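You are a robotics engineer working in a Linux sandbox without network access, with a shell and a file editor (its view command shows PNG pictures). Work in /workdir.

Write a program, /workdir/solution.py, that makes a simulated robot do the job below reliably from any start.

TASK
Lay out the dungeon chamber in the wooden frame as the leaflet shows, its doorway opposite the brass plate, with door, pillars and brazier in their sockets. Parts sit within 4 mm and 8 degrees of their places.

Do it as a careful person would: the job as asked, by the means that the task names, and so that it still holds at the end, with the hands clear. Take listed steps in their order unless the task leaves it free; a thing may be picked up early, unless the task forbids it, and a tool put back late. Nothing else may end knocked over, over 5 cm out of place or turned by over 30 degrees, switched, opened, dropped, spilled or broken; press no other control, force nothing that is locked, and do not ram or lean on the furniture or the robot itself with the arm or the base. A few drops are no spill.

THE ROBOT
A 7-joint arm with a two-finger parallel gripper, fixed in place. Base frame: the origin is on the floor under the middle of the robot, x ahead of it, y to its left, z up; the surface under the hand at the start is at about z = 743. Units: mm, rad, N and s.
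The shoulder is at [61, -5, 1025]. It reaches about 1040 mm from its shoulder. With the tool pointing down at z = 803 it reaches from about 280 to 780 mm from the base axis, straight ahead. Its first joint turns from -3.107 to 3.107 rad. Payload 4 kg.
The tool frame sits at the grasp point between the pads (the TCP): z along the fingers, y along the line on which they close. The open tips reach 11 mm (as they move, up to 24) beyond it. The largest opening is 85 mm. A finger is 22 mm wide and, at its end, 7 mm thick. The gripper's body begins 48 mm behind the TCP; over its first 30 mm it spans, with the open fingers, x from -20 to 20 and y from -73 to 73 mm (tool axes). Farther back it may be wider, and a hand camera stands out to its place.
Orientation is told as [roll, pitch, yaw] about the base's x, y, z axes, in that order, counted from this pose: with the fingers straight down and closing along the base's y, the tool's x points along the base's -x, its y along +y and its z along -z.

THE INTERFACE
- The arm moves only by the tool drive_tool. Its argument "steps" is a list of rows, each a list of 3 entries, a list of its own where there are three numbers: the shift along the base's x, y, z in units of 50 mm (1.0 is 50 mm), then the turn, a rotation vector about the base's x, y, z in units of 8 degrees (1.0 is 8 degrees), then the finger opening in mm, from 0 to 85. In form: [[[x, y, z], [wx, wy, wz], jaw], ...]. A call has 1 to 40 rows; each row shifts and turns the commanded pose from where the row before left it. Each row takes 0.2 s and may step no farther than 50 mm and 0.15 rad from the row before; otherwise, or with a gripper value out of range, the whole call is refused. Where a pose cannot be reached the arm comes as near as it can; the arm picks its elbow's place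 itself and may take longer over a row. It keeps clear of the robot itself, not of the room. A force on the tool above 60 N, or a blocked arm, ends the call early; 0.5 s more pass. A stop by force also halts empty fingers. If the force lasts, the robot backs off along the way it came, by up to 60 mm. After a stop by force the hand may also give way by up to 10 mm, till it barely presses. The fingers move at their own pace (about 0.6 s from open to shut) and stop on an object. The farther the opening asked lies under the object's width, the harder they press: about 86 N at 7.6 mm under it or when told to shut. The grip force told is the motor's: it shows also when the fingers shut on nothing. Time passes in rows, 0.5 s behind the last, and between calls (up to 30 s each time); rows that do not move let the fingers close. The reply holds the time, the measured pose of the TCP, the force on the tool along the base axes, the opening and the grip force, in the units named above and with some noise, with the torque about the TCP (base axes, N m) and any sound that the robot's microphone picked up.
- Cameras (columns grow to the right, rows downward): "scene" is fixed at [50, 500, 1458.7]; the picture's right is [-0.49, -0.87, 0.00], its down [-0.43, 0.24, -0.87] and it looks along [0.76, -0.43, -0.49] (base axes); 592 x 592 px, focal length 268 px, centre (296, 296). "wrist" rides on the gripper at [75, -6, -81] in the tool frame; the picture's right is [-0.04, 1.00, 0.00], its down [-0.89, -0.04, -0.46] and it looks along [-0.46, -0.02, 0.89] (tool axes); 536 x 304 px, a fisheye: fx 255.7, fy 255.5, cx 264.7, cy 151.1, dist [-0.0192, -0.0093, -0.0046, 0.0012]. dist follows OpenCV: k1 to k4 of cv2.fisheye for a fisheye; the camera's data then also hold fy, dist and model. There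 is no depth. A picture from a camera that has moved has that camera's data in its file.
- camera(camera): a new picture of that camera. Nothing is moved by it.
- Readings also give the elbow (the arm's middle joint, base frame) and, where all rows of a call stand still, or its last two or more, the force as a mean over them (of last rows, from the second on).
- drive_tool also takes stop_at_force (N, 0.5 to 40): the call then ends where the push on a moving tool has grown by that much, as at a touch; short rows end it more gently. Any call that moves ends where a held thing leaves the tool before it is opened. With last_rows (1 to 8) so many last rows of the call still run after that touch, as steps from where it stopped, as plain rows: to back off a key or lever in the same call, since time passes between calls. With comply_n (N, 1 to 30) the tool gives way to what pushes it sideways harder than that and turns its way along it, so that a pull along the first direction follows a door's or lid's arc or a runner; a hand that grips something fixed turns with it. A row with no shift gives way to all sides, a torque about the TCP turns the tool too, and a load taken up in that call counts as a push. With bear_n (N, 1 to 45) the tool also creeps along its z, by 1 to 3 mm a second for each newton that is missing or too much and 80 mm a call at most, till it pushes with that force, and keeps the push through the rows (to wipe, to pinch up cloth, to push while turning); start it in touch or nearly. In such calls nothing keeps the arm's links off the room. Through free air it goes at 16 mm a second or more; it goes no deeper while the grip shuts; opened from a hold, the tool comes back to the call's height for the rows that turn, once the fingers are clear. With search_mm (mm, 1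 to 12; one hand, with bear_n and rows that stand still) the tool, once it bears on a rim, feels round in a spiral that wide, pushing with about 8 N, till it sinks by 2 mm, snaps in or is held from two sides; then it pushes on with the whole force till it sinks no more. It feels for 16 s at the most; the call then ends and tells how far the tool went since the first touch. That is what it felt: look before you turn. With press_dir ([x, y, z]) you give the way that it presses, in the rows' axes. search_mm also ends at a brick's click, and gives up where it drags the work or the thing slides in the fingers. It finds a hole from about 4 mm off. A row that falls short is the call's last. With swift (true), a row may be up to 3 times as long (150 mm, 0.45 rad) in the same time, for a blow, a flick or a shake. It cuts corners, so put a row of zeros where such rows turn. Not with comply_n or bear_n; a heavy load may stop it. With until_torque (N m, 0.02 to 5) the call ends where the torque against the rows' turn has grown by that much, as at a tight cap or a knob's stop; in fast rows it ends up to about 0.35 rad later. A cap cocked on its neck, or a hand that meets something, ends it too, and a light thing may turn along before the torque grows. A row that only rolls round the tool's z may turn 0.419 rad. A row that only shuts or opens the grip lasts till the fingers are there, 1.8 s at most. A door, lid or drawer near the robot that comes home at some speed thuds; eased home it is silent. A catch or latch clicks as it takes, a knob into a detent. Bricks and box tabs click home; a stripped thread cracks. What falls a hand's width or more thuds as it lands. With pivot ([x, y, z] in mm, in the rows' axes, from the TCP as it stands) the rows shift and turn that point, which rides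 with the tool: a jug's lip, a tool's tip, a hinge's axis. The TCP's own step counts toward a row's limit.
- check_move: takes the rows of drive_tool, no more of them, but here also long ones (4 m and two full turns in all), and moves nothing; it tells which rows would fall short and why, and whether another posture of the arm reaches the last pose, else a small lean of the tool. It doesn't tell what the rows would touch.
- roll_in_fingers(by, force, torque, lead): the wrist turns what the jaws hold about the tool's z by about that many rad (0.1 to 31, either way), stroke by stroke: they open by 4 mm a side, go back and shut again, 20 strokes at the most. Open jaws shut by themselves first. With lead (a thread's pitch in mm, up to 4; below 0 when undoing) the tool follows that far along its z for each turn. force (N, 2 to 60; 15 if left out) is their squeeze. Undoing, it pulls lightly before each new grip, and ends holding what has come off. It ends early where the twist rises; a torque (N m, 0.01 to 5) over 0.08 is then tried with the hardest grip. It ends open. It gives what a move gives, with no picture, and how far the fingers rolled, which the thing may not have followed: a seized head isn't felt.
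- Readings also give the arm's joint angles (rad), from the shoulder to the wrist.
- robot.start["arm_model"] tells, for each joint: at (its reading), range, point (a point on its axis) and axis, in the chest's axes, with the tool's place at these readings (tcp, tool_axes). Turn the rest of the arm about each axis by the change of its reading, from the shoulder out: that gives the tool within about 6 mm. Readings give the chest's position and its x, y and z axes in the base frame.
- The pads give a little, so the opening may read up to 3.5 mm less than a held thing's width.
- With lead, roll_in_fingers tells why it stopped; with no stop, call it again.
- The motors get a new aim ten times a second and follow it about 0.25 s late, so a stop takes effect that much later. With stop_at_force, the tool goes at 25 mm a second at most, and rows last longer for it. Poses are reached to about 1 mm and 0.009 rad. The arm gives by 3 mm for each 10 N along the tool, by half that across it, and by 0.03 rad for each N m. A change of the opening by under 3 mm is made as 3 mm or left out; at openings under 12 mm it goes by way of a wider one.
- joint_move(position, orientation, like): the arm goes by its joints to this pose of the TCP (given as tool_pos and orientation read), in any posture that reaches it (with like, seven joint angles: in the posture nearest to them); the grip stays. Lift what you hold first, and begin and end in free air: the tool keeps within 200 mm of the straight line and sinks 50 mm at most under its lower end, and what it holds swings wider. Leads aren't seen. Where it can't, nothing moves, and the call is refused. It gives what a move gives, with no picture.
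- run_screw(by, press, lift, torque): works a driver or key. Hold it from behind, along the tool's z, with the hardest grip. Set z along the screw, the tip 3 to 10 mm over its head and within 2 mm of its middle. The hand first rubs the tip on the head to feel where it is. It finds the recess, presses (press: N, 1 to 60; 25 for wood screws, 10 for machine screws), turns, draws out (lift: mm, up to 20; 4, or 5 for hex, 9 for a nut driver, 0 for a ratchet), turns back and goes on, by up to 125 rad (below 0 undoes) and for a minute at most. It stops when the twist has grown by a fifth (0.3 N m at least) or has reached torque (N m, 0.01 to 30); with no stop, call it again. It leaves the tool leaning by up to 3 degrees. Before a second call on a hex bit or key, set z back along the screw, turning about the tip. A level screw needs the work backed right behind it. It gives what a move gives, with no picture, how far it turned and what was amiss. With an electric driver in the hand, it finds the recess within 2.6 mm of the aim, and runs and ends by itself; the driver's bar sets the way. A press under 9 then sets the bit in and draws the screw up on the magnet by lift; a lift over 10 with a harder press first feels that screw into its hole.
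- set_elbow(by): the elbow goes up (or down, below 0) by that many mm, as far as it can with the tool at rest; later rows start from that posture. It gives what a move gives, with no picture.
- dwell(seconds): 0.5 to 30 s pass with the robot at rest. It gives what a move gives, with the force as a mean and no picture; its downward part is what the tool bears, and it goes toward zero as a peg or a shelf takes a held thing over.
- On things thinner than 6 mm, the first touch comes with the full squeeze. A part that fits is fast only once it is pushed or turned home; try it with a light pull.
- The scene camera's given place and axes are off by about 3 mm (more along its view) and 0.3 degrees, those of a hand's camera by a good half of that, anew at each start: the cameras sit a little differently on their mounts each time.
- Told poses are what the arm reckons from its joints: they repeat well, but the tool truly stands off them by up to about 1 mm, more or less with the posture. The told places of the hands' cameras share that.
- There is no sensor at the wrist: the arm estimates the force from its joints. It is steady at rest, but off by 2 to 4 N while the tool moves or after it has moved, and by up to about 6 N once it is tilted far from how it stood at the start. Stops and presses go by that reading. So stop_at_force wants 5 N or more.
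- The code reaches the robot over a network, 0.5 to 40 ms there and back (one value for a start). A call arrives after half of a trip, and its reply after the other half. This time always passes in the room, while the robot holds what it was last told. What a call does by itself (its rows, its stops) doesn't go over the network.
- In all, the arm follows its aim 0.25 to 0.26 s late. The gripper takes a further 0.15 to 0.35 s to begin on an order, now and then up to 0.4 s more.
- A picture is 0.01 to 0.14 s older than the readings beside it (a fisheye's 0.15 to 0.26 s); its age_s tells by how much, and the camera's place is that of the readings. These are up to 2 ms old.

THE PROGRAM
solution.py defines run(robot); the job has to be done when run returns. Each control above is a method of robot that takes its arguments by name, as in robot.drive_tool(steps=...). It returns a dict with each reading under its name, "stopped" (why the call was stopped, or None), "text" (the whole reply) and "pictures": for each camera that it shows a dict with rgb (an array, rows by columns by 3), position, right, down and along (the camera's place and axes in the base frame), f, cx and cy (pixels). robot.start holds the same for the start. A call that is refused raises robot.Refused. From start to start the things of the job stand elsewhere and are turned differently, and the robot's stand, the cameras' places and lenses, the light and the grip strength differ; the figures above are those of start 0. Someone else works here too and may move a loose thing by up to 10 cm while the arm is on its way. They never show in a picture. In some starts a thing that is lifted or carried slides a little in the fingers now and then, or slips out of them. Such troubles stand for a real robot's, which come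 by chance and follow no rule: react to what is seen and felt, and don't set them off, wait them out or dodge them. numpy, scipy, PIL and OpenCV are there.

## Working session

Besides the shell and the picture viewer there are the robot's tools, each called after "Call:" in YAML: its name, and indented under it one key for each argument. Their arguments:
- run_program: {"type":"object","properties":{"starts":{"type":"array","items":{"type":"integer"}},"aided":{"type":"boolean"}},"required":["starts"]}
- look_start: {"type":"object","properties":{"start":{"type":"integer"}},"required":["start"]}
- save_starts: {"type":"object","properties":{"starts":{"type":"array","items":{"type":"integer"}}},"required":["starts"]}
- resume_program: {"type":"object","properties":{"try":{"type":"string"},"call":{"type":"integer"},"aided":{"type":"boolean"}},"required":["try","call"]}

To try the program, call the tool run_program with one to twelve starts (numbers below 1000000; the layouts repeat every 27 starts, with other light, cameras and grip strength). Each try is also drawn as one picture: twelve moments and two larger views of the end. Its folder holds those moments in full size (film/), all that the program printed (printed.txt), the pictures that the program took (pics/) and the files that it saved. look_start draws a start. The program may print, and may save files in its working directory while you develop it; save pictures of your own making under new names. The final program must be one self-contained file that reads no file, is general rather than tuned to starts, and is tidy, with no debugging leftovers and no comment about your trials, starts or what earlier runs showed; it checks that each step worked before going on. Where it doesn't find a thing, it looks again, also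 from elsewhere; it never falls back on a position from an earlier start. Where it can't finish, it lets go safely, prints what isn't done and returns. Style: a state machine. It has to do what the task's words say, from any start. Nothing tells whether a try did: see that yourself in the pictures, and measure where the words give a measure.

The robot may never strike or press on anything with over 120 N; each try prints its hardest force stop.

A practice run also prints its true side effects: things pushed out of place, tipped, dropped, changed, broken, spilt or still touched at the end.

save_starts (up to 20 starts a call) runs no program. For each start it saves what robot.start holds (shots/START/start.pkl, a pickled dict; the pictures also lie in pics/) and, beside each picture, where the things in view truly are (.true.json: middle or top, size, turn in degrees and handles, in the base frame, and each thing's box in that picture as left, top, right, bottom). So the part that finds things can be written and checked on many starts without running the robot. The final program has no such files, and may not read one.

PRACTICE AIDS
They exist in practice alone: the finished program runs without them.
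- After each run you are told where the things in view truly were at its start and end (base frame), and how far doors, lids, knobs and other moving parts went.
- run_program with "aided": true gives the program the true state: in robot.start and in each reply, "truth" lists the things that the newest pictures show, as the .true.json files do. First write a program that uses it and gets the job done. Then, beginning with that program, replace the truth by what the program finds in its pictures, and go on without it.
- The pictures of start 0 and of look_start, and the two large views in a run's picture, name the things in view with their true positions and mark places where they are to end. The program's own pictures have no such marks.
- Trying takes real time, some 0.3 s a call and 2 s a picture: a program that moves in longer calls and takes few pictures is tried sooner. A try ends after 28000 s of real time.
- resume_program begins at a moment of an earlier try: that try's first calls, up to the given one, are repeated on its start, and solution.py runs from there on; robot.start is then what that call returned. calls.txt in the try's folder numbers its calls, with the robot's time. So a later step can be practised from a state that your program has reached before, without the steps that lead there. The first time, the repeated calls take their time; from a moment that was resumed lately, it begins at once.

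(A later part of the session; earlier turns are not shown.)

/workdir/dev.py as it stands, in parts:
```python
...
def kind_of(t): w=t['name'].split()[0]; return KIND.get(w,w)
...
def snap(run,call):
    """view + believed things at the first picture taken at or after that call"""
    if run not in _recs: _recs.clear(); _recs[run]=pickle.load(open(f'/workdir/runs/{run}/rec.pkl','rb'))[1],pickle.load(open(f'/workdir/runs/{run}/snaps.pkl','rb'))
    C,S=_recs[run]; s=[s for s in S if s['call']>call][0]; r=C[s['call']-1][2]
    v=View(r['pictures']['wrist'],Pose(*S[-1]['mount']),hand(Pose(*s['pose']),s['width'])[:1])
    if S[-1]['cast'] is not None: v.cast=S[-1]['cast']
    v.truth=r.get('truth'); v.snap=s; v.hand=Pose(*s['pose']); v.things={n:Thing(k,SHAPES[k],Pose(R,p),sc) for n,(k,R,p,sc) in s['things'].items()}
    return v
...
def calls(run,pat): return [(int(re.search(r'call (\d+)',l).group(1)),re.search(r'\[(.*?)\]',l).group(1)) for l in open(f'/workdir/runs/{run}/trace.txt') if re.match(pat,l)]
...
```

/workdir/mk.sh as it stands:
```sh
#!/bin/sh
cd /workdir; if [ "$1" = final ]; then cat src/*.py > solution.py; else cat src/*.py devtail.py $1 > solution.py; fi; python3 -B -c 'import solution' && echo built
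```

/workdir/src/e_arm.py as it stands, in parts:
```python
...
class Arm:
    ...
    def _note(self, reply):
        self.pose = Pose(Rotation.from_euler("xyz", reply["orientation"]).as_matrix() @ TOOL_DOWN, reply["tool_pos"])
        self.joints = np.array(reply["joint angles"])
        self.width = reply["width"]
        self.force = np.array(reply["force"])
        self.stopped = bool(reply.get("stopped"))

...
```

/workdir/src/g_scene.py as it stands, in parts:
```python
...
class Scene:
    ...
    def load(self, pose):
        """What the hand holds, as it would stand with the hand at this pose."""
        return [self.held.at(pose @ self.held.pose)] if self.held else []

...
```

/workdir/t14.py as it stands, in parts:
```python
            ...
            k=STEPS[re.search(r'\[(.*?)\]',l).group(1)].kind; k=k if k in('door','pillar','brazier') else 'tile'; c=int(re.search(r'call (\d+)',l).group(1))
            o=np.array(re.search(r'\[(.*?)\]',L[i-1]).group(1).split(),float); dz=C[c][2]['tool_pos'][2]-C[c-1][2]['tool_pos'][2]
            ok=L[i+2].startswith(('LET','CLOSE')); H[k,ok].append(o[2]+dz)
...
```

View /workdir/pics/a.png

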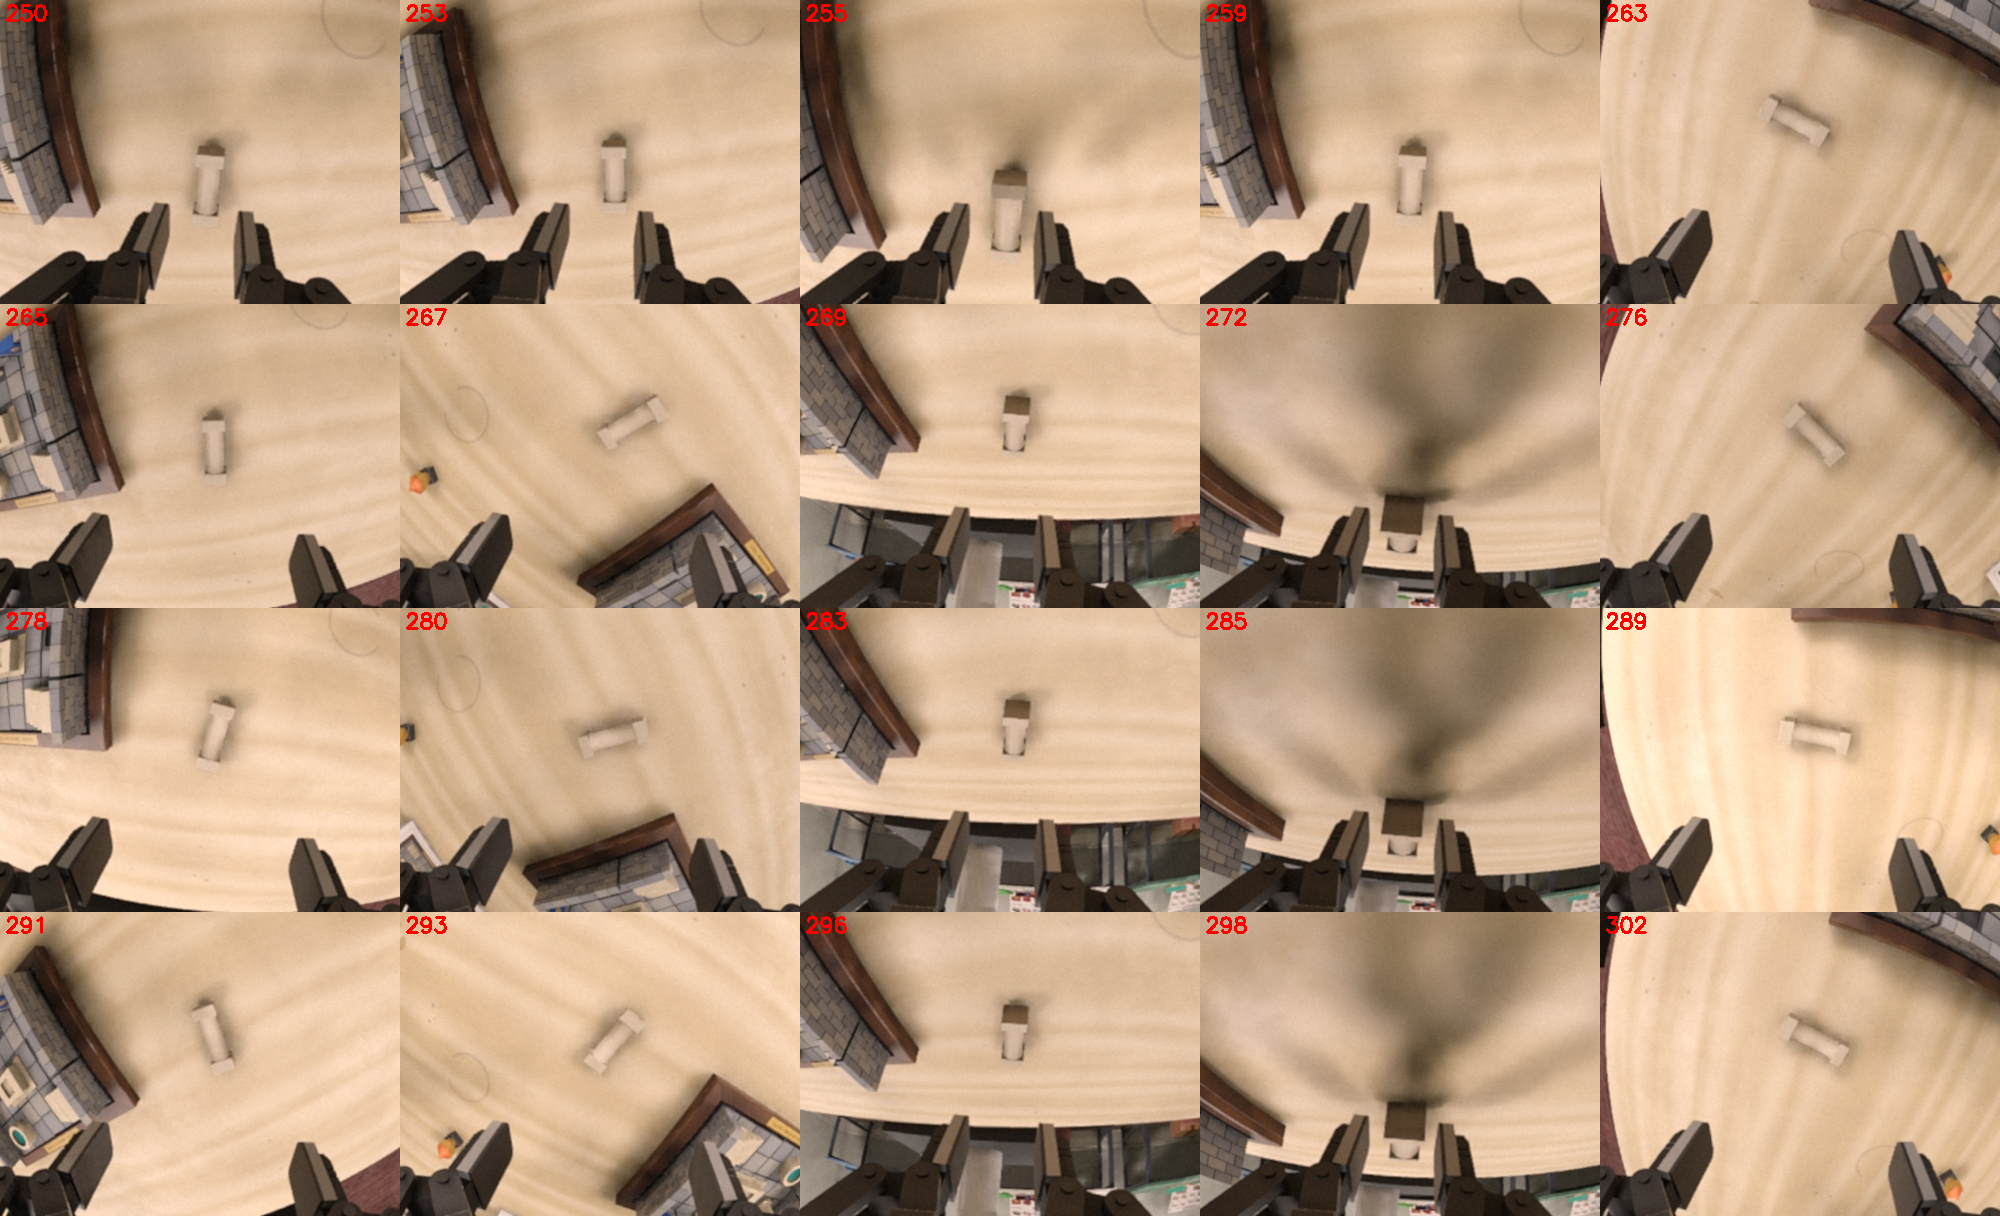

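```bash
cd /workdir && ./mk.sh; cat tr.sh ts.sh ms.sh
```

```text
built
#!/bin/sh
# tr.sh RUN [from-pattern] : compact trace
awk -v p="${2:-.}" '$0~p{f=1} f' runs/$1/trace.txt | grep -v -E "move|jaw|held q0.00" | awk '/^[A-Z]/{printf "\n%s",$0; next}{printf " |%s",$0}' | sed -E 's/  */ /g; s/ d \[[^]]*\] \[[^]]*\]//g; s/ t [0-9]+ cpu/ cpu/; s/ misses$//' | cut -c1-${3:-200}
#!/bin/sh
./tr.sh $1 "${2:-.}" 400 | grep -E "^(SEARCH|PLAN|PRESS|INSPECT|PUT|LOST|GIVE|Trace)" | sed -E 's/hold \[[^]]*\]//; s/ q \[[^]]*\]//; s/ F \[.*//; s/see [a-z ]*//; s/stopover None//; s/ banner//; s/ tile//' | cut -c1-120
#!/bin/sh
# ms.sh RUN: the aims that were followed by misses
./tr.sh $1 . 400 | sed -E 's/ (banner )?tile//g; s/ cpu [0-9]+//; s/see //g; s/True //g; s/\| frame[^|]*//; s/ F \[[^]]*\]//' | awk '/^PLAN/{a="";b="";n=0} /^AIM/{b=a;a=$0} /^LOWER/{n++; if(n==1)f=$0; if(n==2){print b; print a; printf "%s", f} if(n>=2){sub(/.*offset/,"");sub(/misses.*/,"");printf "%s",$0}} /^(LET_GO|PUT_ASIDE|CLOSE_UP)/{if(n>=2)print " "$1; n=0}'
```

Call:
run_program:
  starts: [19,15,12,14,20,46]
  aided: true

```text
start 19: the program ran to its end; ended at 902 s after 478 calls; force stops 0; side effects: none; picture: runs/039_start19/film.png
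truly, at the start (base frame, mm): terrain frame middle [551.0, 102.0, 744.0], turned -87.0 degrees; red banner tile middle [476.0, 334.0, 758.0], turned -9.0 degrees; blue banner tile middle [671.0, 363.0, 758.0], turned -88.0 degrees; doorway tile middle [526.0, -99.0, 758.0], turned 6.0 degrees; dais tile middle [503.0, 499.0, 748.0], turned -39.0 degrees; well tile middle [727.0, -48.0, 758.0], turned -60.0 degrees; stair tile middle [603.0, -181.0, 758.0], turned -141.0 degrees; arched door middle [554.0, -266.0, 765.0], turned 74.0 degrees; stone pillar middle [579.0, 266.0, 764.0], turned -81.0 degrees; stone pillar middle [734.0, 462.0, 764.0], turned -97.0 degrees; brazier middle [704.0, -226.0, 758.0], turned -122.0 degrees
truly, at the end (base frame, mm): terrain frame middle [551.0, 102.0, 744.0], turned -87.0 degrees; red banner tile middle [570.0, 182.0, 770.0], turned -87.0 degrees; blue banner tile middle [581.0, 25.0, 770.0], turned -87.0 degrees; doorway tile middle [604.0, 105.0, 770.0], turned -87.0 degrees; dais tile middle [552.0, 102.0, 761.0], turned 93.0 degrees; well tile middle [460.0, 380.0, 758.0], turned -87.0 degrees; stair tile middle [603.0, -181.0, 758.0], turned -141.0 degrees; arched door middle [554.0, -266.0, 765.0], turned 74.0 degrees; stone pillar middle [579.0, 266.0, 764.0], turned -81.0 degrees; stone pillar middle [734.0, 462.0, 764.0], turned -97.0 degrees; brazier middle [704.0, -226.0, 758.0], turned -122.0 degrees
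Not done: well tile, stair tile, door, left pillar, right pillar, brazier
{'approach': 25, 'blocked': 2, 'search': 6, 'lost': 4, 'put_aside': 15} cpu 200

start 15: the program ran to its end; ended at 509 s after 280 calls; force stops 0; side effects: none; picture: runs/039_start15/film.png
truly, at the start (base frame, mm): terrain frame middle [631.0, 76.0, 758.0], turned -85.0 degrees; red banner tile middle [645.0, 254.0, 772.0], turned -84.0 degrees; blue banner tile middle [742.0, -120.0, 772.0], turned -4.0 degrees; doorway tile middle [532.0, -192.0, 772.0], turned -178.0 degrees; dais tile middle [469.0, 451.0, 762.0], turned 30.0 degrees; well tile middle [534.0, -94.0, 772.0], turned -31.0 degrees; stair tile middle [513.0, 280.0, 772.0], turned -89.0 degrees; arched door middle [628.0, -242.0, 779.0], turned 162.0 degrees; stone pillar middle [587.0, 327.0, 778.0], turned -135.0 degrees; stone pillar middle [787.0, 405.0, 778.0], turned -119.0 degrees; brazier middle [651.0, -203.0, 772.0], turned -103.0 degrees
truly, at the end (base frame, mm): terrain frame middle [631.0, 76.0, 758.0], turned -85.0 degrees; red banner tile middle [651.0, 157.0, 784.0], turned -85.0 degrees; blue banner tile middle [664.0, 0.0, 784.0], turned -85.0 degrees; doorway tile middle [683.0, 81.0, 784.0], turned -85.0 degrees; dais tile middle [631.0, 76.0, 774.0], turned 94.0 degrees; well tile middle [574.0, 124.0, 784.0], turned -85.0 degrees; stair tile middle [583.0, 20.0, 784.0], turned -85.0 degrees; arched door middle [698.0, 82.0, 795.0], turned -85.0 degrees; stone pillar middle [651.0, 12.0, 794.0], turned 95.0 degrees; stone pillar middle [639.0, 143.0, 794.0], turned -85.0 degrees; brazier middle [631.0, 76.0, 806.0], turned 2.0 degrees; leaflet middle [913.0,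 -11.0, 891.0], turned -94.0 degrees
The chamber is laid out.
{'approach': 16, 'blocked': 2, 'search': 3, 'lost': 1} cpu 97

start 12: the program ran to its end; ended at 456 s after 243 calls; force stops 0; side effects: none; picture: runs/039_start12/film.png
truly, at the start (base frame, mm): terrain frame middle [639.0, 209.0, 743.0], turned -101.0 degrees; red banner tile middle [470.0, 308.0, 756.0], turned 38.0 degrees; blue banner tile middle [588.0, -62.0, 756.0], turned -75.0 degrees; doorway tile middle [672.0, 493.0, 756.0], turned 5.0 degrees; dais tile middle [475.0, 491.0, 746.0], turned 43.0 degrees; well tile middle [495.0, 21.0, 756.0], turned 2.0 degrees; stair tile middle [739.0, 18.0, 756.0], turned 133.0 degrees; arched door middle [558.0, 418.0, 762.0], turned 97.0 degrees; stone pillar middle [857.0, -39.0, 761.0], turned -93.0 degrees; stone pillar middle [573.0, 523.0, 761.0], turned -62.0 degrees; brazier middle [712.0, -47.0, 756.0], turned -65.0 degrees
truly, at the end (base frame, mm): terrain frame middle [639.0, 209.0, 743.0], turned -101.0 degrees; red banner tile middle [678.0, 278.0, 768.0], turned -101.0 degrees; blue banner tile middle [650.0, 131.0, 768.0], turned -101.0 degrees; doorway tile middle [688.0, 200.0, 768.0], turned -101.0 degrees; dais tile middle [640.0, 209.0, 758.0], turned 79.0 degrees; well tile middle [600.0, 267.0, 768.0], turned -101.0 degrees; stair tile middle [582.0, 171.0, 768.0], turned -101.0 degrees; arched door middle [702.0, 197.0, 778.0], turned 79.0 degrees; stone pillar middle [664.0, 268.0, 777.0], turned -11.0 degrees; stone pillar middle [640.0, 146.0, 777.0], turned -10.0 degrees; brazier middle [640.0, 209.0, 788.0], turned -99.0 degrees; leaflet middle [918.0, 325.0, 858.0], turned -78.0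 degrees
The chamber is laid out.
{'approach': 11} cpu 80

start 14: the program ran to its end; ended at 448 s after 239 calls; force stops 0; side effects: none; picture: runs/039_start14/film.png
truly, at the start (base frame, mm): terrain frame middle [590.0, 1.0, 746.0], turned -98.0 degrees; red banner tile middle [778.0, 66.0, 760.0], turned -96.0 degrees; blue banner tile middle [725.0, -193.0, 760.0], turned -11.0 degrees; doorway tile middle [535.0, -290.0, 760.0], turned 169.0 degrees; dais tile middle [599.0, 334.0, 750.0], turned 9.0 degrees; well tile middle [553.0, 200.0, 760.0], turned -93.0 degrees; stair tile middle [551.0, -198.0, 760.0], turned -25.0 degrees; arched door middle [674.0, -374.0, 766.0], turned -12.0 degrees; stone pillar middle [704.0, 327.0, 765.0], turned -100.0 degrees; stone pillar middle [757.0, -348.0, 765.0], turned -91.0 degrees; brazier middle [704.0, 204.0, 760.0], turned -137.0 degrees
truly, at the end (base frame, mm): terrain frame middle [590.0, 1.0, 746.0], turned -98.0 degrees; red banner tile middle [627.0, 74.0, 772.0], turned -98.0 degrees; blue banner tile middle [605.0, -80.0, 772.0], turned -98.0 degrees; doorway tile middle [641.0, -6.0, 772.0], turned -98.0 degrees; dais tile middle [591.0, 1.0, 762.0], turned 82.0 degrees; well tile middle [547.0, 59.0, 772.0], turned -98.0 degrees; stair tile middle [532.0, -43.0, 772.0], turned -98.0 degrees; arched door middle [656.0, -8.0, 783.0], turned 82.0 degrees; stone pillar middle [594.0, -65.0, 782.0], turned -9.0 degrees; stone pillar middle [613.0, 63.0, 782.0], turned -9.0 degrees; brazier middle [591.0, 1.0, 793.0], turned 173.0 degrees; leaflet middle [985.0, 9.0, 880.0], turned -94.0 degrees
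The chamber is laid out.
{'approach': 11, 'search': 1} cpu 97

start 20: the program ran to its end; ended at 456 s after 255 calls; force stops 0; side effects: none; picture: runs/039_start20/film.png
truly, at the start (base frame, mm): terrain frame middle [655.0, -11.0, 754.0], turned -147.0 degrees; red banner tile middle [775.0, 191.0, 766.0], turned -102.0 degrees; blue banner tile middle [487.0, -290.0, 766.0], turned -126.0 degrees; doorway tile middle [659.0, -233.0, 766.0], turned -103.0 degrees; dais tile middle [649.0, 307.0, 757.0], turned -31.0 degrees; well tile middle [534.0, -206.0, 766.0], turned 7.0 degrees; stair tile middle [463.0, 159.0, 766.0], turned -54.0 degrees; arched door middle [608.0, 160.0, 773.0], turned -93.0 degrees; stone pillar middle [609.0, -320.0, 772.0], turned -82.0 degrees; stone pillar middle [661.0, -463.0, 772.0], turned -149.0 degrees; brazier middle [560.0, 160.0, 766.0], turned -145.0 degrees
truly, at the end (base frame, mm): terrain frame middle [655.0, -11.0, 754.0], turned -147.0 degrees; red banner tile middle [731.0, 8.0, 778.0], turned -147.0 degrees; blue banner tile middle [607.0, -72.0, 778.0], turned -147.0 degrees; doorway tile middle [683.0, -52.0, 778.0], turned -147.0 degrees; dais tile middle [657.0, -11.0, 769.0], turned 33.0 degrees; well tile middle [670.0, 57.0, 778.0], turned -147.0 degrees; stair tile middle [589.0, 3.0, 778.0], turned -147.0 degrees; arched door middle [691.0, -63.0, 788.0], turned -147.0 degrees; stone pillar middle [714.0, 12.0, 787.0], turned -57.0 degrees; stone pillar middle [611.0, -55.0, 787.0], turned -57.0 degrees; brazier middle [657.0, -11.0, 799.0], turned -148.0 degrees; leaflet middle [918.0, -189.0, 886.0], turned -104.0 degrees
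The chamber is laid out.
{'approach': 11, 'search': 1, 'miss': 4} cpu 86

start 46: the program ran to its end; ended at 480 s after 248 calls; force stops 0; side effects: none; picture: runs/039_start46/film.png
truly, at the start (base frame, mm): terrain frame middle [551.0, 102.0, 744.0], turned -87.0 degrees; red banner tile middle [476.0, 334.0, 758.0], turned -9.0 degrees; blue banner tile middle [671.0, 363.0, 758.0], turned -88.0 degrees; doorway tile middle [526.0, -100.0, 758.0], turned 6.0 degrees; dais tile middle [503.0, 499.0, 748.0], turned -39.0 degrees; well tile middle [727.0, -49.0, 758.0], turned -60.0 degrees; stair tile middle [602.0, -181.0, 758.0], turned -141.0 degrees; arched door middle [554.0, -266.0, 765.0], turned 74.0 degrees; stone pillar middle [579.0, 266.0, 764.0], turned -81.0 degrees; stone pillar middle [734.0, 461.0, 764.0], turned -97.0 degrees; brazier middle [704.0, -226.0, 758.0], turned -122.0 degrees
truly, at the end (base frame, mm): terrain frame middle [551.0, 102.0, 744.0], turned -87.0 degrees; red banner tile middle [574.0, 182.0, 770.0], turned -87.0 degrees; blue banner tile middle [582.0, 25.0, 770.0], turned -87.0 degrees; doorway tile middle [604.0, 104.0, 770.0], turned -87.0 degrees; dais tile middle [552.0, 103.0, 761.0], turned 93.0 degrees; well tile middle [496.0, 152.0, 770.0], turned -87.0 degrees; stair tile middle [503.0, 49.0, 770.0], turned -87.0 degrees; arched door middle [619.0, 104.0, 781.0], turned -87.0 degrees; stone pillar middle [562.0, 168.0, 780.0], turned 3.0 degrees; stone pillar middle [569.0, 37.0, 780.0], turned 3.0 degrees; brazier middle [553.0, 103.0, 792.0], turned -86.0 degrees; leaflet middle [908.0, 85.0, 872.0], turned -93.0 degrees
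The chamber is laid out.
{'straighten': 2, 'approach': 12} cpu 109
```

```bash
cd /workdir && ./tr.sh 039_start19 . 230 | head -110
```

```text
STRAIGHTEN [None] call 0 cpu 1
SURVEY [None] call 0 cpu 1
FIND_FRAME [None] call 15 cpu 1
FEEL_MAT [None] call 21 cpu 6
FIND_PARTS [None] call 27 cpu 8 | see red banner tile True q0.68 err [-1.4 0.3 0.4] yaw -0.2 tilt 0/0 | see blue banner tile True q0.72 err [-1.9 0.3 0.6] yaw 0.1 tilt 0/0 | see doorway tile True q0.67 err [-1.1 0.5 0.7] yaw -0.1 
NEXT_STEP [None] call 30 cpu 55
PLAN [red banner tile] call 30 cpu 55 | cost 0.0 width 10.2 hold [-19.7 5.2 39. ] stopover None q [ 0.7 0.8 0. 1.6 -0. 0.8 0.7] tilt 0
APPROACH [red banner tile] call 30 cpu 55 | see red banner tile True q0.72 err [-1.8 -0.7 0.1] yaw -0.2 tilt 0/0
TAKE [red banner tile] call 32 cpu 55
BLOCKED [red banner tile] call 33 cpu 55
SEARCH [red banner tile] call 34 cpu 55 | see red banner tile True q0.58 err [-0.5 -0.5 1.2] yaw 0.2 tilt 1/0 | see left pillar True q0.41 err [-1.8 0.2 0.2] yaw 0.4 tilt 0/0
PLAN [red banner tile] call 41 cpu 75 | cost 0.0 width 10.2 hold [-19.7 5.2 39. ] stopover None q [ 0.7 0.7 0. 1.8 -0. 0.6 0.7] tilt 1
APPROACH [red banner tile] call 41 cpu 75 | see red banner tile True q0.74 err [-0.8 -0.9 1.1] yaw 0.2 tilt 1/0
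TAKE [red banner tile] call 43 cpu 76 | see red banner tile True q0.79 err [-1.6 -1.5 0.5] yaw 0.4 tilt 0/0
CARRY [red banner tile] call 46 cpu 76
AIM [red banner tile] call 48 cpu 76 | held q0.70/0.71 err [-1.8 0.4 0.9] yaw 0.0 tilt 0/0 | see frame True q0.68 err [-1.3 0.4 1.3] yaw 0.1 tilt 0/0
AIM [red banner tile] call 50 cpu 76 | held q0.73/0.73 err [-1.2 0.4 0.4] yaw 0.1 tilt 0/0 | see frame True q0.68 err [-1.3 0.8 1.8] yaw -0.1 tilt 0/0
LOWER [red banner tile] call 51 cpu 76 | offset [ 1.8 -1.1 -0.2] F [0.1 2.3 0.3]
PRESS [red banner tile] call 53 cpu 76 | offset [ 1.6 -1.7 -0.6] F [1.5 0. 1.6]
CLOSE_UP [red banner tile] call 55 cpu 76 | offset [ 0.2 -0.2 -0.4] F [-1.2 0.1 0.8]
LET_GO [red banner tile] call 57 cpu 76
CHECK [red banner tile] call 59 cpu 76 | see frame True q0.67 err [-1. 1.1 1.4] yaw -0.1 tilt 0/0 | see red banner tile True q0.70 err [-1.8 0.7 1.4] yaw -0.2 tilt 0/0
NEXT_STEP [red banner tile] call 60 cpu 77
PLAN [blue banner tile] call 60 cpu 77 | cost 0.0 width 10.2 hold [19.7 5.2 39. ] stopover None q [ 0.5 1.2 0. 0.6 0. 1.3 -0.5] tilt 0
APPROACH [blue banner tile] call 60 cpu 77 | see blue banner tile True q0.72 err [-1.9 1.1 0.5] yaw 0.2 tilt 0/0
TAKE [blue banner tile] call 63 cpu 77 | see blue banner tile True q0.70 err [-2.2 0.8 0.5] yaw 0.4 tilt 0/0
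CARRY [blue banner tile] call 66 cpu 77 | !! stop 68 stopped in row 7: the held thing left the tool; the commanded pose is now the measured one 
LOST [blue banner tile] call 68 cpu 77
SEARCH [blue banner tile] call 68 cpu 77 | see blue banner tile True q0.54 err [-0.7 1.3 -0. ] yaw 0.4 tilt 0/0 | see left pillar True q0.60 err [-1.6 1.1 0.2] yaw 1.1 tilt 0/0
PLAN [blue banner tile] call 74 cpu 124 | cost 0.0 width 10.2 hold [19.7 5.2 39. ] stopover None q [ 0.3 1.1 0. 1. -0. 1.1 -1.6] tilt 0
APPROACH [blue banner tile] call 74 cpu 125 | see blue banner tile True q0.71 err [-0.2 2.5 0. ] yaw 0.5 tilt 0/0
TAKE [blue banner tile] call 76 cpu 125 | see blue banner tile True q0.74 err [0.2 1.9 0.3] yaw 0.2 tilt 0/0
CARRY [blue banner tile] call 79 cpu 125 | !! stop 80 stopped in row 6: the held thing left the tool; the commanded pose is now the measured one 
LOST [blue banner tile] call 80 cpu 125
SEARCH [blue banner tile] call 80 cpu 125 | see blue banner tile True q0.62 err [-0.9 0.7 1.5] yaw -0.1 tilt 1/0 | see left pillar True q0.65 err [-1.3 1.4 0.2] yaw -0.6 tilt 0/0
PLAN [blue banner tile] call 86 cpu 136 | cost 0.0 width 10.2 hold [19.7 5.2 39. ] stopover None q [ 0.3 1.1 0. 1. -0. 1.1 -1.6] tilt 1
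APPROACH [blue banner tile] call 86 cpu 136 | see blue banner tile True q0.70 err [ 0.1 1.3 -0. ] yaw 0.2 tilt 0/0
TAKE [blue banner tile] call 88 cpu 136 | see blue banner tile True q0.76 err [ 0.2 1.3 -0.1] yaw 0.0 tilt 0/0
CARRY [blue banner tile] call 91 cpu 136 | !! stop 92 stopped in row 5: the held thing left the tool; the commanded pose is now the measured one 
LOST [blue banner tile] call 92 cpu 136
SEARCH [blue banner tile] call 93 cpu 136 | see blue banner tile True q0.62 err [-1.4 1.1 0.6] yaw -0.1 tilt 1/0 | see left pillar True q0.66 err [-1.8 0.4 0.1] yaw -1.1 tilt 0/0
PLAN [blue banner tile] call 99 cpu 146 | cost 0.0 width 10.2 hold [19.7 5.2 39. ] stopover None q [ 0.3 1.1 0. 1. -0. 1.1 -1.6] tilt 1
APPROACH [blue banner tile] call 99 cpu 146 | see blue banner tile True q0.70 err [-0.4 1.2 0.3] yaw -0.1 tilt 1/0
TAKE [blue banner tile] call 101 cpu 147 | see blue banner tile True q0.75 err [-0. 1.8 0.3] yaw -0.2 tilt 0/0
CARRY [blue banner tile] call 104 cpu 147
AIM [blue banner tile] call 106 cpu 147 | held q0.75/0.75 err [-1. 0.3 0.6] yaw 0.1 tilt 0/1 | see frame True q0.57 err [-1.7 -0.3 -0. ] yaw -0.1 tilt 0/0
AIM [blue banner tile] call 108 cpu 148 | held q0.73/0.73 err [-1.6 0.9 0.3] yaw 0.2 tilt 0/0 | see frame True q0.57 err [-1.2 0.8 0.4] yaw -0.1 tilt 0/0
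LOWER [blue banner tile] call 109 cpu 148 | offset [-2.8 -1.9 0.7] F [-2.4 -0.4 -1.3]
PRESS [blue banner tile] call 111 cpu 148 | offset [-2.1 -1.4 0.6] F [-1.5 0.6 2.5]
CLOSE_UP [blue banner tile] call 113 cpu 148 | offset [-0.5 -0.4 0.6] F [ 0.9 1.2 -0.6]
LET_GO [blue banner tile] call 115 cpu 148
CHECK [blue banner tile] call 117 cpu 148 | see frame True q0.59 err [-1.3 1.5 0. ] yaw -0.2 tilt 0/0 | see blue banner tile True q0.62 err [-1.4 1.3 0.8] yaw -0.3 tilt 0/0
NEXT_STEP [blue banner tile] call 118 cpu 149
PLAN [doorway tile] call 118 cpu 149 | cost 0.0 width 10.2 hold [35.3 19.7 39. ] stopover None q [-0.2 0.8 0. 1.6 -0. 0.7 0.3] tilt 0
APPROACH [doorway tile] call 118 cpu 149 | see doorway tile True q0.72 err [-0.9 0.4 0.7] yaw -0.1 tilt 0/0
TAKE [doorway tile] call 121 cpu 150 | see doorway tile True q0.74 err [-1.3 0.5 0.6] yaw -0.2 tilt 0/0
CARRY [doorway tile] call 124 cpu 150
AIM [doorway tile] call 126 cpu 150 | held q0.51/0.80 err [-0.4 1.4 1. ] yaw 0.4 tilt 1/0 | see frame True q0.66 err [-0.7 1.5 1.2] yaw 0.2 tilt 0/0
AIM [doorway tile] call 128 cpu 151 | held q0.47/0.69 err [0. 2.1 0.1] yaw -0.2 tilt 0/0 | see frame True q0.65 err [-0.2 1.8 1. ] yaw -0.1 tilt 0/0
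LOWER [doorway tile] call 129 cpu 151 | offset [ 0.3 -1.3 0.1] F [-1.1 -0.2 -1.1]
PRESS [doorway tile] call 131 cpu 152 | offset [ 0.2 -0.2 -0.1] F [-0.4 0. 1.7]
CLOSE_UP [doorway tile] call 133 cpu 152 | offset [-0.3 -1.2 0.1] F [-1.3 1.1 -1.1]
LET_GO [doorway tile] call 135 cpu 152
CHECK [doorway tile] call 137 cpu 152 | see frame True q0.63 err [-0.3 1.6 1.1] yaw -0.1 tilt 0/0 | see doorway tile True q0.76 err [-0.6 1.4 0.5] yaw 0.1 tilt 0/0
NEXT_STEP [doorway tile] call 138 cpu 152
PLAN [dais tile] call 138 cpu 152 | cost 0.0 width 30.9 hold [-0. 0. 38.1] stopover None q [ 0.8 1.1 0. 0.9 0. 1.2 -1.5] tilt 0
APPROACH [dais tile] call 138 cpu 152 | see dais tile True q0.74 err [-1.6 0.9 0.4] yaw 0.3 tilt 0/0
TAKE [dais tile] call 141 cpu 152 | see dais tile True q0.82 err [-1.7 0.5 0. ] yaw 0.3 tilt 0/0
CARRY [dais tile] call 144 cpu 152
AIM [dais tile] call 146 cpu 152 | held q0.64/0.65 err [-1.8 -0.5 -0.4] yaw -0.1 tilt 1/1 | see frame True q0.61 err [-1.2 0. 0.1] yaw 0.1 tilt 0/0
AIM [dais tile] call 148 cpu 153 | held q0.68/0.68 err [-1.1 -0.9 0. ] yaw -0.1 tilt 1/1 | see frame True q0.62 err [-1.1 -0.5 0.7] yaw -0.1 tilt 0/0
LOWER [dais tile] call 149 cpu 153 | offset [-0.1 -1.5 -0.2] F [-1.2 1.7 -0.3]
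PRESS [dais tile] call 151 cpu 153 | offset [-0.3 -1.7 -0.3] F [-0.2 -1. 3.1]
CLOSE_UP [dais tile] call 153 cpu 153 | offset [-0.3 0.1 -0.3] F [-1.7 0.4 -2.1]
LET_GO [dais tile] call 155 cpu 153
CHECK [dais tile] call 157 cpu 153 | see frame True q0.59 err [-0.5 -0. 0.7] yaw -0.1 tilt 0/0 | see dais tile True q0.73 err [-1.7 -0.5 -1.1] yaw 0.2 tilt 0/0
NEXT_STEP [dais tile] call 158 cpu 154
PLAN [well tile] call 158 cpu 154 | cost 0.0 width 10.2 hold [-45.7 -0. 39. ] stopover None q [-0. 1.1 0. 1. 0. 1.1 0.5] tilt 0
APPROACH [well tile] call 158 cpu 154 | see well tile True q0.79 err [-1.9 0.2 0. ] yaw 0.3 tilt 0/0
TAKE [well tile] call 161 cpu 155 | see well tile True q0.83 err [-2. -0.2 0.7] yaw 0.2 tilt 0/0
CARRY [well tile] call 164 cpu 155
AIM [well tile] call 166 cpu 155 | held q0.84/0.84 err [-1.9 0.3 1. ] yaw 0.0 tilt 0/0 | see frame True q0.60 err [-1.2 2. 1.1] yaw -0.4 tilt 0/0
PUT_ASIDE [well tile] call 168 cpu 155
CARRY [well tile] call 169 cpu 155
AIM [well tile] call 170 cpu 155 | held q0.87/0.87 err [-2. 0.3 0.8] yaw -0.0 tilt 0/0
AIM [well tile] call 172 cpu 156 | held q0.84/0.84 err [-1.3 -0. 0.3] yaw -0.1 tilt 0/0
LOWER [well tile] call 173 cpu 156 | offset [-1.1 0.5 0.8] F [-0.9 0.1 0.1]
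LET_GO [well tile] call 175 cpu 156
CHECK [well tile] call 177 cpu 156 | see well tile True q0.83 err [-1.1 0.4 -0.1] yaw -0.5 tilt 0/0
NEXT_STEP [well tile] call 178 cpu 156
PLAN [well tile] call 178 cpu 156 | cost 0.0 width 10.2 hold [-45.7 0. 39. ] stopover None q [ 0.8 0.9 0. 1.3 -0. 0.9 -0.8] tilt 0
APPROACH [well tile] call 178 cpu 156 | see well tile True q0.83 err [-1.4 0.5 -0. ] yaw -0.4 tilt 0/0
TAKE [well tile] call 181 cpu 157 | see well tile True q0.82 err [-1.4 0.6 0.3] yaw -0.5 tilt 0/0
CARRY [well tile] call 184 cpu 157 | !! stop 185 stopped in row 5: the held thing left the tool; the commanded pose is now the measured one 
LOST [well tile] call 185 cpu 157
SEARCH [well tile] call 186 cpu 157 | see well tile True q0.63 err [-0.7 -0.1 0.8] yaw 0.1 tilt 1/0
PLAN [well tile] call 192 cpu 164 | cost 0.0 width 10.2 hold [-45.7 -0. 39. ] stopover None q [ 0.8 0.9 0. 1.3 -0. 0.9 -0.8] tilt 1
APPROACH [well tile] call 192 cpu 164 | see well tile True q0.82 err [-1.9 1.2 0.5] yaw -0.1 tilt 1/0
TAKE [well tile] call 194 cpu 164 | see well tile True q0.80 err [-0.9 0.5 0.7] yaw -0.1 tilt 0/0
CARRY [well tile] call 197 cpu 164
AIM [well tile] call 199 cpu 164 | held q0.41/0.83 err [-1.4 0.9 -0.1] yaw -0.2 tilt 1/1 | see frame True q0.62 err [-0.1 1.3 1.1] yaw -0.3 tilt 0/0
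PUT_ASIDE [well tile] call 201 cpu 165
CARRY [well tile] call 202 cpu 165
AIM [well tile] call 203 cpu 165 | held q0.85/0.85 err [-1.8 -0.1 -0. ] yaw -0.2 tilt 0/0
AIM [well tile] call 205 cpu 166 | held q0.83/0.83 err [-2.1 0.1 0.5] yaw -0.2 tilt 0/0
LOWER [well tile] call 206 cpu 166 | offset [-1. 0.3 11.8] F [-1.6 -0.8 0. ]
LET_GO [well tile] call 208 cpu 166
CHECK [well tile] call 210 cpu 166 | see well tile True q0.83 err [-1.3 0.2 0. ] yaw -0.2 tilt 0/0
NEXT_STEP [well tile] call 211 cpu 166
```

```bash
cd /workdir && python3 - <<'E'
from dev import *
np.set_printoptions(precision=1,suppress=True,linewidth=200)
for run in ['039_start19','039_start15']:
    st,C=pickle.load(open(f'runs/{run}/rec.pkl','rb'))
    for c,n in calls(run,'(BLOCKED|PUT_ASIDE)'):
        name,k,r=C[c-1]; p=C[c-2][2]
        print(run,c,n,'from',np.array(p['tool_pos']),'F',p['force'],'to',np.array(r['tool_pos']),'F',r['force'],'rows',[list(np.round(np.array(s[0])*50,1)) for s in k['steps']].__repr__().replace('np.float64',''))
        print('      ',r['stopped'][:230], np.array(r['joint angles']))
E
```

```text
Traceback (most recent call last):
  File "<stdin>", line 7, in <module>
KeyError: 'tool_pos'
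```

```bash
cd /workdir && cat > t11.py <<'E'
from dev import *
np.set_printoptions(precision=1,suppress=True,linewidth=200)
for run in sys.argv[1:]:
    st,C=pickle.load(open(f'runs/{run}/rec.pkl','rb'))
    for c,n in calls(run,'(BLOCKED|PUT_ASIDE)')[:7]:
        name,k,r=C[c-1]; p=[x[2] for x in C[:c-1] if 'tool_pos' in x[2]][-1]
        if name=='camera': continue
        print(run,c,n,'from',np.array(p['tool_pos']),'F',p['force'],'to',np.array(r['tool_pos']),'F',r['force'],'rows',[(np.round(np.array(s[0])*50,1)).tolist() for s in k['steps']])
        print('      ',(r['stopped'] or '')[:230], np.array(r['joint angles']))
E
python3 t11.py 039_start19 039_start15
```

```text
039_start19 33 red banner tile from [455.7 343.4 854.5] F [1.2, 0.9, -1.6] to [455.3 341.2 805.5] F [-1.6, 0.0, -0.9] rows [[0.0, -2.0, -40.8], [-0.1, 0.1, -40.0], [0.0, 0.0, 0.0]]
       stopped in row 2: the force on the tool changed by as much as was asked; the commanded pose now lies on the row's line, as far along as the tool got [ 0.4  0.8 -0.5  1.5  0.5  0.9  0.3]
039_start19 168 well tile from [493.6 197.4 868.2] F [-1.0, 1.4, -2.6] to [494.2 196.9 832.8] F [-0.1, 1.7, -0.7] rows [[0.0, -0.5, -0.2], [0.0, 0.0, -32.0], [0.0, 0.0, -32.0], [0.0, 0.0, 0.0]]
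       stopped in row 3: the force on the tool changed by as much as was asked; the commanded pose now lies on the row's line, as far along as the tool got [ 0.4  0.7 -0.1  1.7  0.1  0.8 -0.5]
039_start19 201 well tile from [493.1 200.1 868.1] F [-1.1, 0.4, -2.6] to [493.4 196.3 840. ] F [-0.9, 1.5, -0.5] rows [[1.0, -3.8, -0.2], [0.0, 0.0, -27.9], [0.0, 0.0, -27.9], [0.0, 0.0, 0.0]]
       stopped in row 3: the force on the tool changed by as much as was asked; the commanded pose now lies on the row's line, as far along as the tool got [ 0.4  0.6 -0.1  1.7  0.1  0.8 -0.4]
039_start19 221 well tile from [494.7 199.2 866.6] F [-0.7, 1.3, -2.1] to [495.4 197.  832.9] F [-0.6, 0.8, -0.5] rows [[0.1, -2.7, -0.1], [0.0, 0.0, -31.0], [0.0, 0.0, -31.0], [0.0, 0.0, 0.0]]
       stopped in row 3: the force on the tool changed by as much as was asked; the commanded pose now lies on the row's line, as far along as the tool got [ 0.4  0.6 -0.   1.7  0.   0.8 -0.4]
039_start19 241 well tile from [494.2 199.9 866.7] F [-1.7, 0.5, -1.4] to [495.1 195.6 832.8] F [-1.9, -0.8, -2.0] rows [[0.0, -4.5, -0.0], [0.0, 0.0, -31.2], [0.0, 0.0, -31.2], [0.0, 0.0, 0.0]]
       stopped in row 3: the force on the tool changed by as much as was asked; the commanded pose now lies on the row's line, as far along as the tool got [ 0.4  0.6 -0.   1.7  0.   0.8 -0.4]
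039_start19 261 well tile from [495.2 198.  866.6] F [0.0, 0.9, -3.3] to [496.5 195.4 832.2] F [-0.9, 0.7, 0.3] rows [[0.8, -2.1, 0.0], [0.0, 0.0, -31.3], [0.0, 0.0, -31.3], [0.0, 0.0, 0.0]]
       stopped in row 3: the force on the tool changed by as much as was asked; the commanded pose now lies on the row's line, as far along as the tool got [ 0.4  0.6 -0.   1.7  0.   0.8 -0.4]
039_start19 281 well tile from [494.1 198.5 868.3] F [-1.3, -0.1, -2.6] to [494.7 196.4 833.9] F [-1.9, 1.3, -0.7] rows [[0.1, -3.2, 0.1], [0.0, 0.0, -31.2], [0.0, 0.0, -31.2], [0.0, 0.0, 0.0]]
       stopped in row 3: the force on the tool changed by as much as was asked; the commanded pose now lies on the row's line, as far along as the tool got [ 0.4  0.6 -0.   1.7  0.   0.8 -0.4]
039_start15 37 red banner tile from [711.9 279.9 868.8] F [-1.0, 1.7, -0.8] to [711.8 279.6 844.5] F [1.0, 2.6, 2.2] rows [[0.0, -0.1, -42.4], [5.2, 0.3, -39.7], [0.0, 0.0, 0.0]]
       stopped in row 1: the force on the tool changed by as much as was asked; the commanded pose now lies on the row's line, as far along as the tool got [ 0.4  1.1 -0.2  0.8  0.2  1.2 -0.4]
039_start15 247 brazier from [ 649.1 -202.5  865.6] F [1.9, 3.2, 0.9] to [ 649.6 -202.6  813.2] F [0.6, 3.3, 0.6] rows [[0.2, -0.1, -43.5], [-0.0, 0.0, -40.0], [0.0, 0.0, 0.0]]
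       stopped in row 2: the force on the tool changed by as much as was asked; the commanded pose now lies on the row's line, as far along as the tool got [-0.4  1.  -0.2  1.1  0.1  1.1  0. ]
```

```bash
cd /workdir && python3 - <<'E'
from dev import *
np.set_printoptions(precision=1,suppress=True,linewidth=200)
run='039_start19'
st,C=pickle.load(open(f'runs/{run}/rec.pkl','rb'))
last=None
for i,(n,k,r) in enumerate(C[:260]):
    for t in r.get('truth') or []:
        if kind_of(t)=='red':
            c=(tuple(t['centre']),t['yaw'])
            if c!=last: print(i+1,n,c); last=c
for i in list(range(30,35))+list(range(40,45)): print(i+1,C[i][0],{k:C[i][2].get(k) for k in('tool_pos','width','force')}, C[i][1].get('steps',[[0]*3])[-1][2])
print(C[32][2]['text'])
st,C=pickle.load(open(f'runs/039_start15/rec.pkl','rb'))
for i in list(range(33,38))+list(range(244,248)): print(i+1,C[i][0],{k:C[i][2].get(k) for k in('tool_pos','width','force')}, C[i][1].get('steps',[[0]*3])[-1][2])
E
./tr.sh 039_start15 . 200 | sed -n 7,24p; ./tr.sh 039_start15 "PLAN .brazier" 200 | head -14
```

```text
1 drive_tool ((476.0, 334.0, 758.0), -9.0)
33 drive_tool ((424.0, 291.0, 758.0), -8.0)
47 drive_tool ((424.0, 290.0, 853.0), -8.0)
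48 drive_tool ((574.0, 183.0, 851.0), -87.0)
50 drive_tool ((571.0, 179.0, 789.0), -87.0)
52 drive_tool ((572.0, 180.0, 781.0), -87.0)
53 drive_tool ((573.0, 180.0, 770.0), -87.0)
55 drive_tool ((572.0, 180.0, 770.0), -87.0)
56 drive_tool ((573.0, 182.0, 771.0), -87.0)
57 drive_tool ((574.0, 182.0, 770.0), -87.0)
68 drive_tool ((568.0, 181.0, 770.0), -87.0)
31 drive_tool {'tool_pos': [455.7, 343.4, 854.5], 'width': 24.0, 'force': [1.2, 0.9, -1.6]} 24.1736613463759
32 camera {'tool_pos': None, 'width': None, 'force': None} 0
33 drive_tool {'tool_pos': [455.3, 341.2, 805.5], 'width': 24.0, 'force': [-1.6, 0.0, -0.9]} 24.1736613463759
34 drive_tool {'tool_pos': [455.8, 341.6, 845.3], 'width': 24.0, 'force': [-0.6, 0.2, -1.9]} 24.1736613463759
35 drive_tool {'tool_pos': [455.8, 341.3, 854.6], 'width': 24.0, 'force': [-1.6, -0.2, -1.3]} 24.1736613463759
41 camera {'tool_pos': None, 'width': None, 'force': None} 0
42 drive_tool {'tool_pos': [403.9, 299.0, 854.6], 'width': 23.7, 'force': [-1.5, 0.5, -0.1]} 24.1736613463759
43 camera {'tool_pos': None, 'width': None, 'force': None} 0
44 drive_tool {'tool_pos': [404.2, 297.8, 774.3], 'width': 23.7, 'force': [1.2, 0.0, 1.4]} 24.1736613463759
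45 camera {'tool_pos': None, 'width': None, 'force': None} 0
clock: 94.0
tool_pos: [455.3, 341.2, 805.5]
orientation: [-0.005, 0.003, -1.733]
force: [-1.6, 0.0, -0.9]
moment: [-0.21, -0.19, -0.09]
width: 24.0
grip_force: 0.1
joint angles: [0.419, 0.834, -0.497, 1.536, 0.463, 0.89, 0.339]
elbow: [345.0, 119.8, 1310.1]
joints allow a turn about the tool's z of: [4.538, -3.142]
chest position: [-0.1, -0.0, 1024.8]
chest axes: [[1.0, 0.0, 0.0], [0.0, 1.0, 0.0], [0.0, 0.0, 1.0]]
stopped in row 2: the force on the tool changed by as much as was asked; the commanded pose now lies on the row's line, as far along as the tool got
34 camera {'tool_pos': None, 'width': None, 'force': None} 0
35 drive_tool {'tool_pos': [711.9, 279.9, 868.8], 'width': 23.9, 'force': [-1.0, 1.7, -0.8]} 24.202525404125865
36 camera {'tool_pos': None, 'width': None, 'force': None} 0
37 drive_tool {'tool_pos': [711.8, 279.6, 844.5], 'width': 23.9, 'force': [1.0, 2.6, 2.2]} 24.202525404125865
38 drive_tool {'tool_pos': [707.3, 279.3, 884.5], 'width': 23.9, 'force': [1.3, 2.4, 1.1]} 24.202525404125865
245 drive_tool {'tool_pos': [649.1, -202.5, 865.6], 'width': 38.3, 'force': [1.9, 3.2, 0.9]} 37.840595076987995
246 camera {'tool_pos': None, 'width': None, 'force': None} 0
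247 drive_tool {'tool_pos': [649.6, -202.6, 813.2], 'width': 38.3, 'force': [0.6, 3.3, 0.6]} 37.840595076987995
248 drive_tool {'tool_pos': [649.6, -202.1, 853.6], 'width': 38.3, 'force': [0.0, 1.5, -2.0]} 37.840595076987995
NEXT_STEP [None] call 30 cpu 54
PLAN [red banner tile] call 30 cpu 54 | cost 0.0 width 10.2 hold [-19.8 5.2 39.1] stopover None q [ 0.4 1.1 0. 1. 0. 1.1 -0.3] tilt 0
APPROACH [red banner tile] call 30 cpu 54 | see red banner tile True q0.78 err [-6.3 -1.3 -0.8] yaw -0.4 tilt 0/0
PLAN [red banner tile] call 32 cpu 55 | cost 0.0 width 10.2 hold [-19.8 5.2 39.1] stopover None q [ 0.4 1.2 0. 0.6 0. 1.3 -0.3] tilt 0
APPROACH [red banner tile] call 32 cpu 55 | see red banner tile True q0.73 err [-1.3 0.1 -0.8] yaw 0.1 tilt 0/0
PLAN [red banner tile] call 34 cpu 56 | cost 2.9 width 10.2 hold [-19.8 4.7 39. ] stopover None q [ 0.4 1.1 0. 0.8 0.1 1.1 -0.4] tilt 0
APPROACH [red banner tile] call 34 cpu 56 | see red banner tile True q0.76 err [-1.2 -0. -0.7] yaw 0.1 tilt 0/0
TAKE [red banner tile] call 36 cpu 56
BLOCKED [red banner tile] call 37 cpu 56
SEARCH [red banner tile] call 38 cpu 56 | see red banner tile True q0.72 err [-1.3 0. -1.6] yaw -0.0 tilt 0/0 | see right pillar True q0.70 err [-1. 0.5 -1.6] yaw -0.7 tilt 0/0
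PLAN [red banner tile] call 44 cpu 67 | cost 6.5 width 10.2 hold [-19.8 3.5 48.4] stopover None q [ 0.4 1.1 0. 0.8 0.1 1.1 -0.4] tilt 0
APPROACH [red banner tile] call 44 cpu 68 | see red banner tile True q0.72 err [-1.1 0.3 -1. ] yaw 0.1 tilt 0/0
TAKE [red banner tile] call 46 cpu 68 | see red banner tile True q0.78 err [-1.4 -0.3 -0.6] yaw 0.1 tilt 0/0
CARRY [red banner tile] call 49 cpu 68
AIM [red banner tile] call 51 cpu 68 | held q0.67/0.68 err [-1.4 0.6 -0.5] yaw -0.0 tilt 1/1 | see frame True q0.82 err [-0.6 -0.3 0.1] yaw 0.2 tilt 0/0
AIM [red banner tile] call 53 cpu 69 | held q0.68/0.69 err [-1. -0.1 -0. ] yaw 0.1 tilt 0/0 | see frame True q0.73 err [-0.8 0.1 0.3] yaw 0.2 tilt 0/0
LOWER [red banner tile] call 54 cpu 69 | offset [ 3.1 -1.9 -0.1] F [0.9 3. 2.3]
PRESS [red banner tile] call 56 cpu 69 | offset [ 3. -1.9 -0.1] F [0.9 2.3 5.2]

PLAN [brazier] call 243 cpu 90 | cost 0.0 width 23.8 hold [ 0. -0. 34.5] stopover None q [-0.3 1. 0. 1.1 -0. 1. 0.1] tilt 0
APPROACH [brazier] call 243 cpu 90 | see brazier True q0.85 err [-1.7 0.4 -1. ] yaw -0.7 tilt 0/0
TAKE [brazier] call 246 cpu 90
BLOCKED [brazier] call 247 cpu 90
SEARCH [brazier] call 248 cpu 90 | see brazier True q0.68 err [-0.8 0.6 -0.9] yaw 1.2 tilt 0/0
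PLAN [brazier] call 255 cpu 92 | cost 0.0 width 23.8 hold [-0. 0. 34.5] stopover None q [-0.3 1. 0. 1.1 0. 1. -1.4] tilt 0
APPROACH [brazier] call 255 cpu 92 | see brazier True q0.71 err [-0.5 0.8 -0.9] yaw 2.5 tilt 0/0
TAKE [brazier] call 257 cpu 93 | see brazier True q0.87 err [-1.2 1.3 -0.6] yaw 1.1 tilt 0/0
CARRY [brazier] call 260 cpu 93
AIM [brazier] call 262 cpu 93 | held q0.78/0.79 err [-0.6 0.2 -0.3] yaw 1.0 tilt 1/1 | see frame True q0.67 err [-1.4 0.9 -0.5] yaw -0.1 tilt 0/0 | see dais tile True q0.79 err [-1.2 0.9 -0.8] yaw 0.2
AIM [brazier] call 264 cpu 93 | held q0.69/0.69 err [-1. 0.1 -1.1] yaw 1.5 tilt 0/0 | see frame True q0.73 err [-1.3 0.8 -0.1] yaw 0.0 tilt 0/0 | see dais tile True q0.81 err [-1.3 1. -0.5] yaw 0.2 ti
LOWER [brazier] call 265 cpu 94 | offset [0.6 0.4 3.5] F [-0.3 1.1 3.4]
PRESS [brazier] call 267 cpu 94 | offset [ 0.3 0.1 -1.7] F [0.7 3. 1.5]
```

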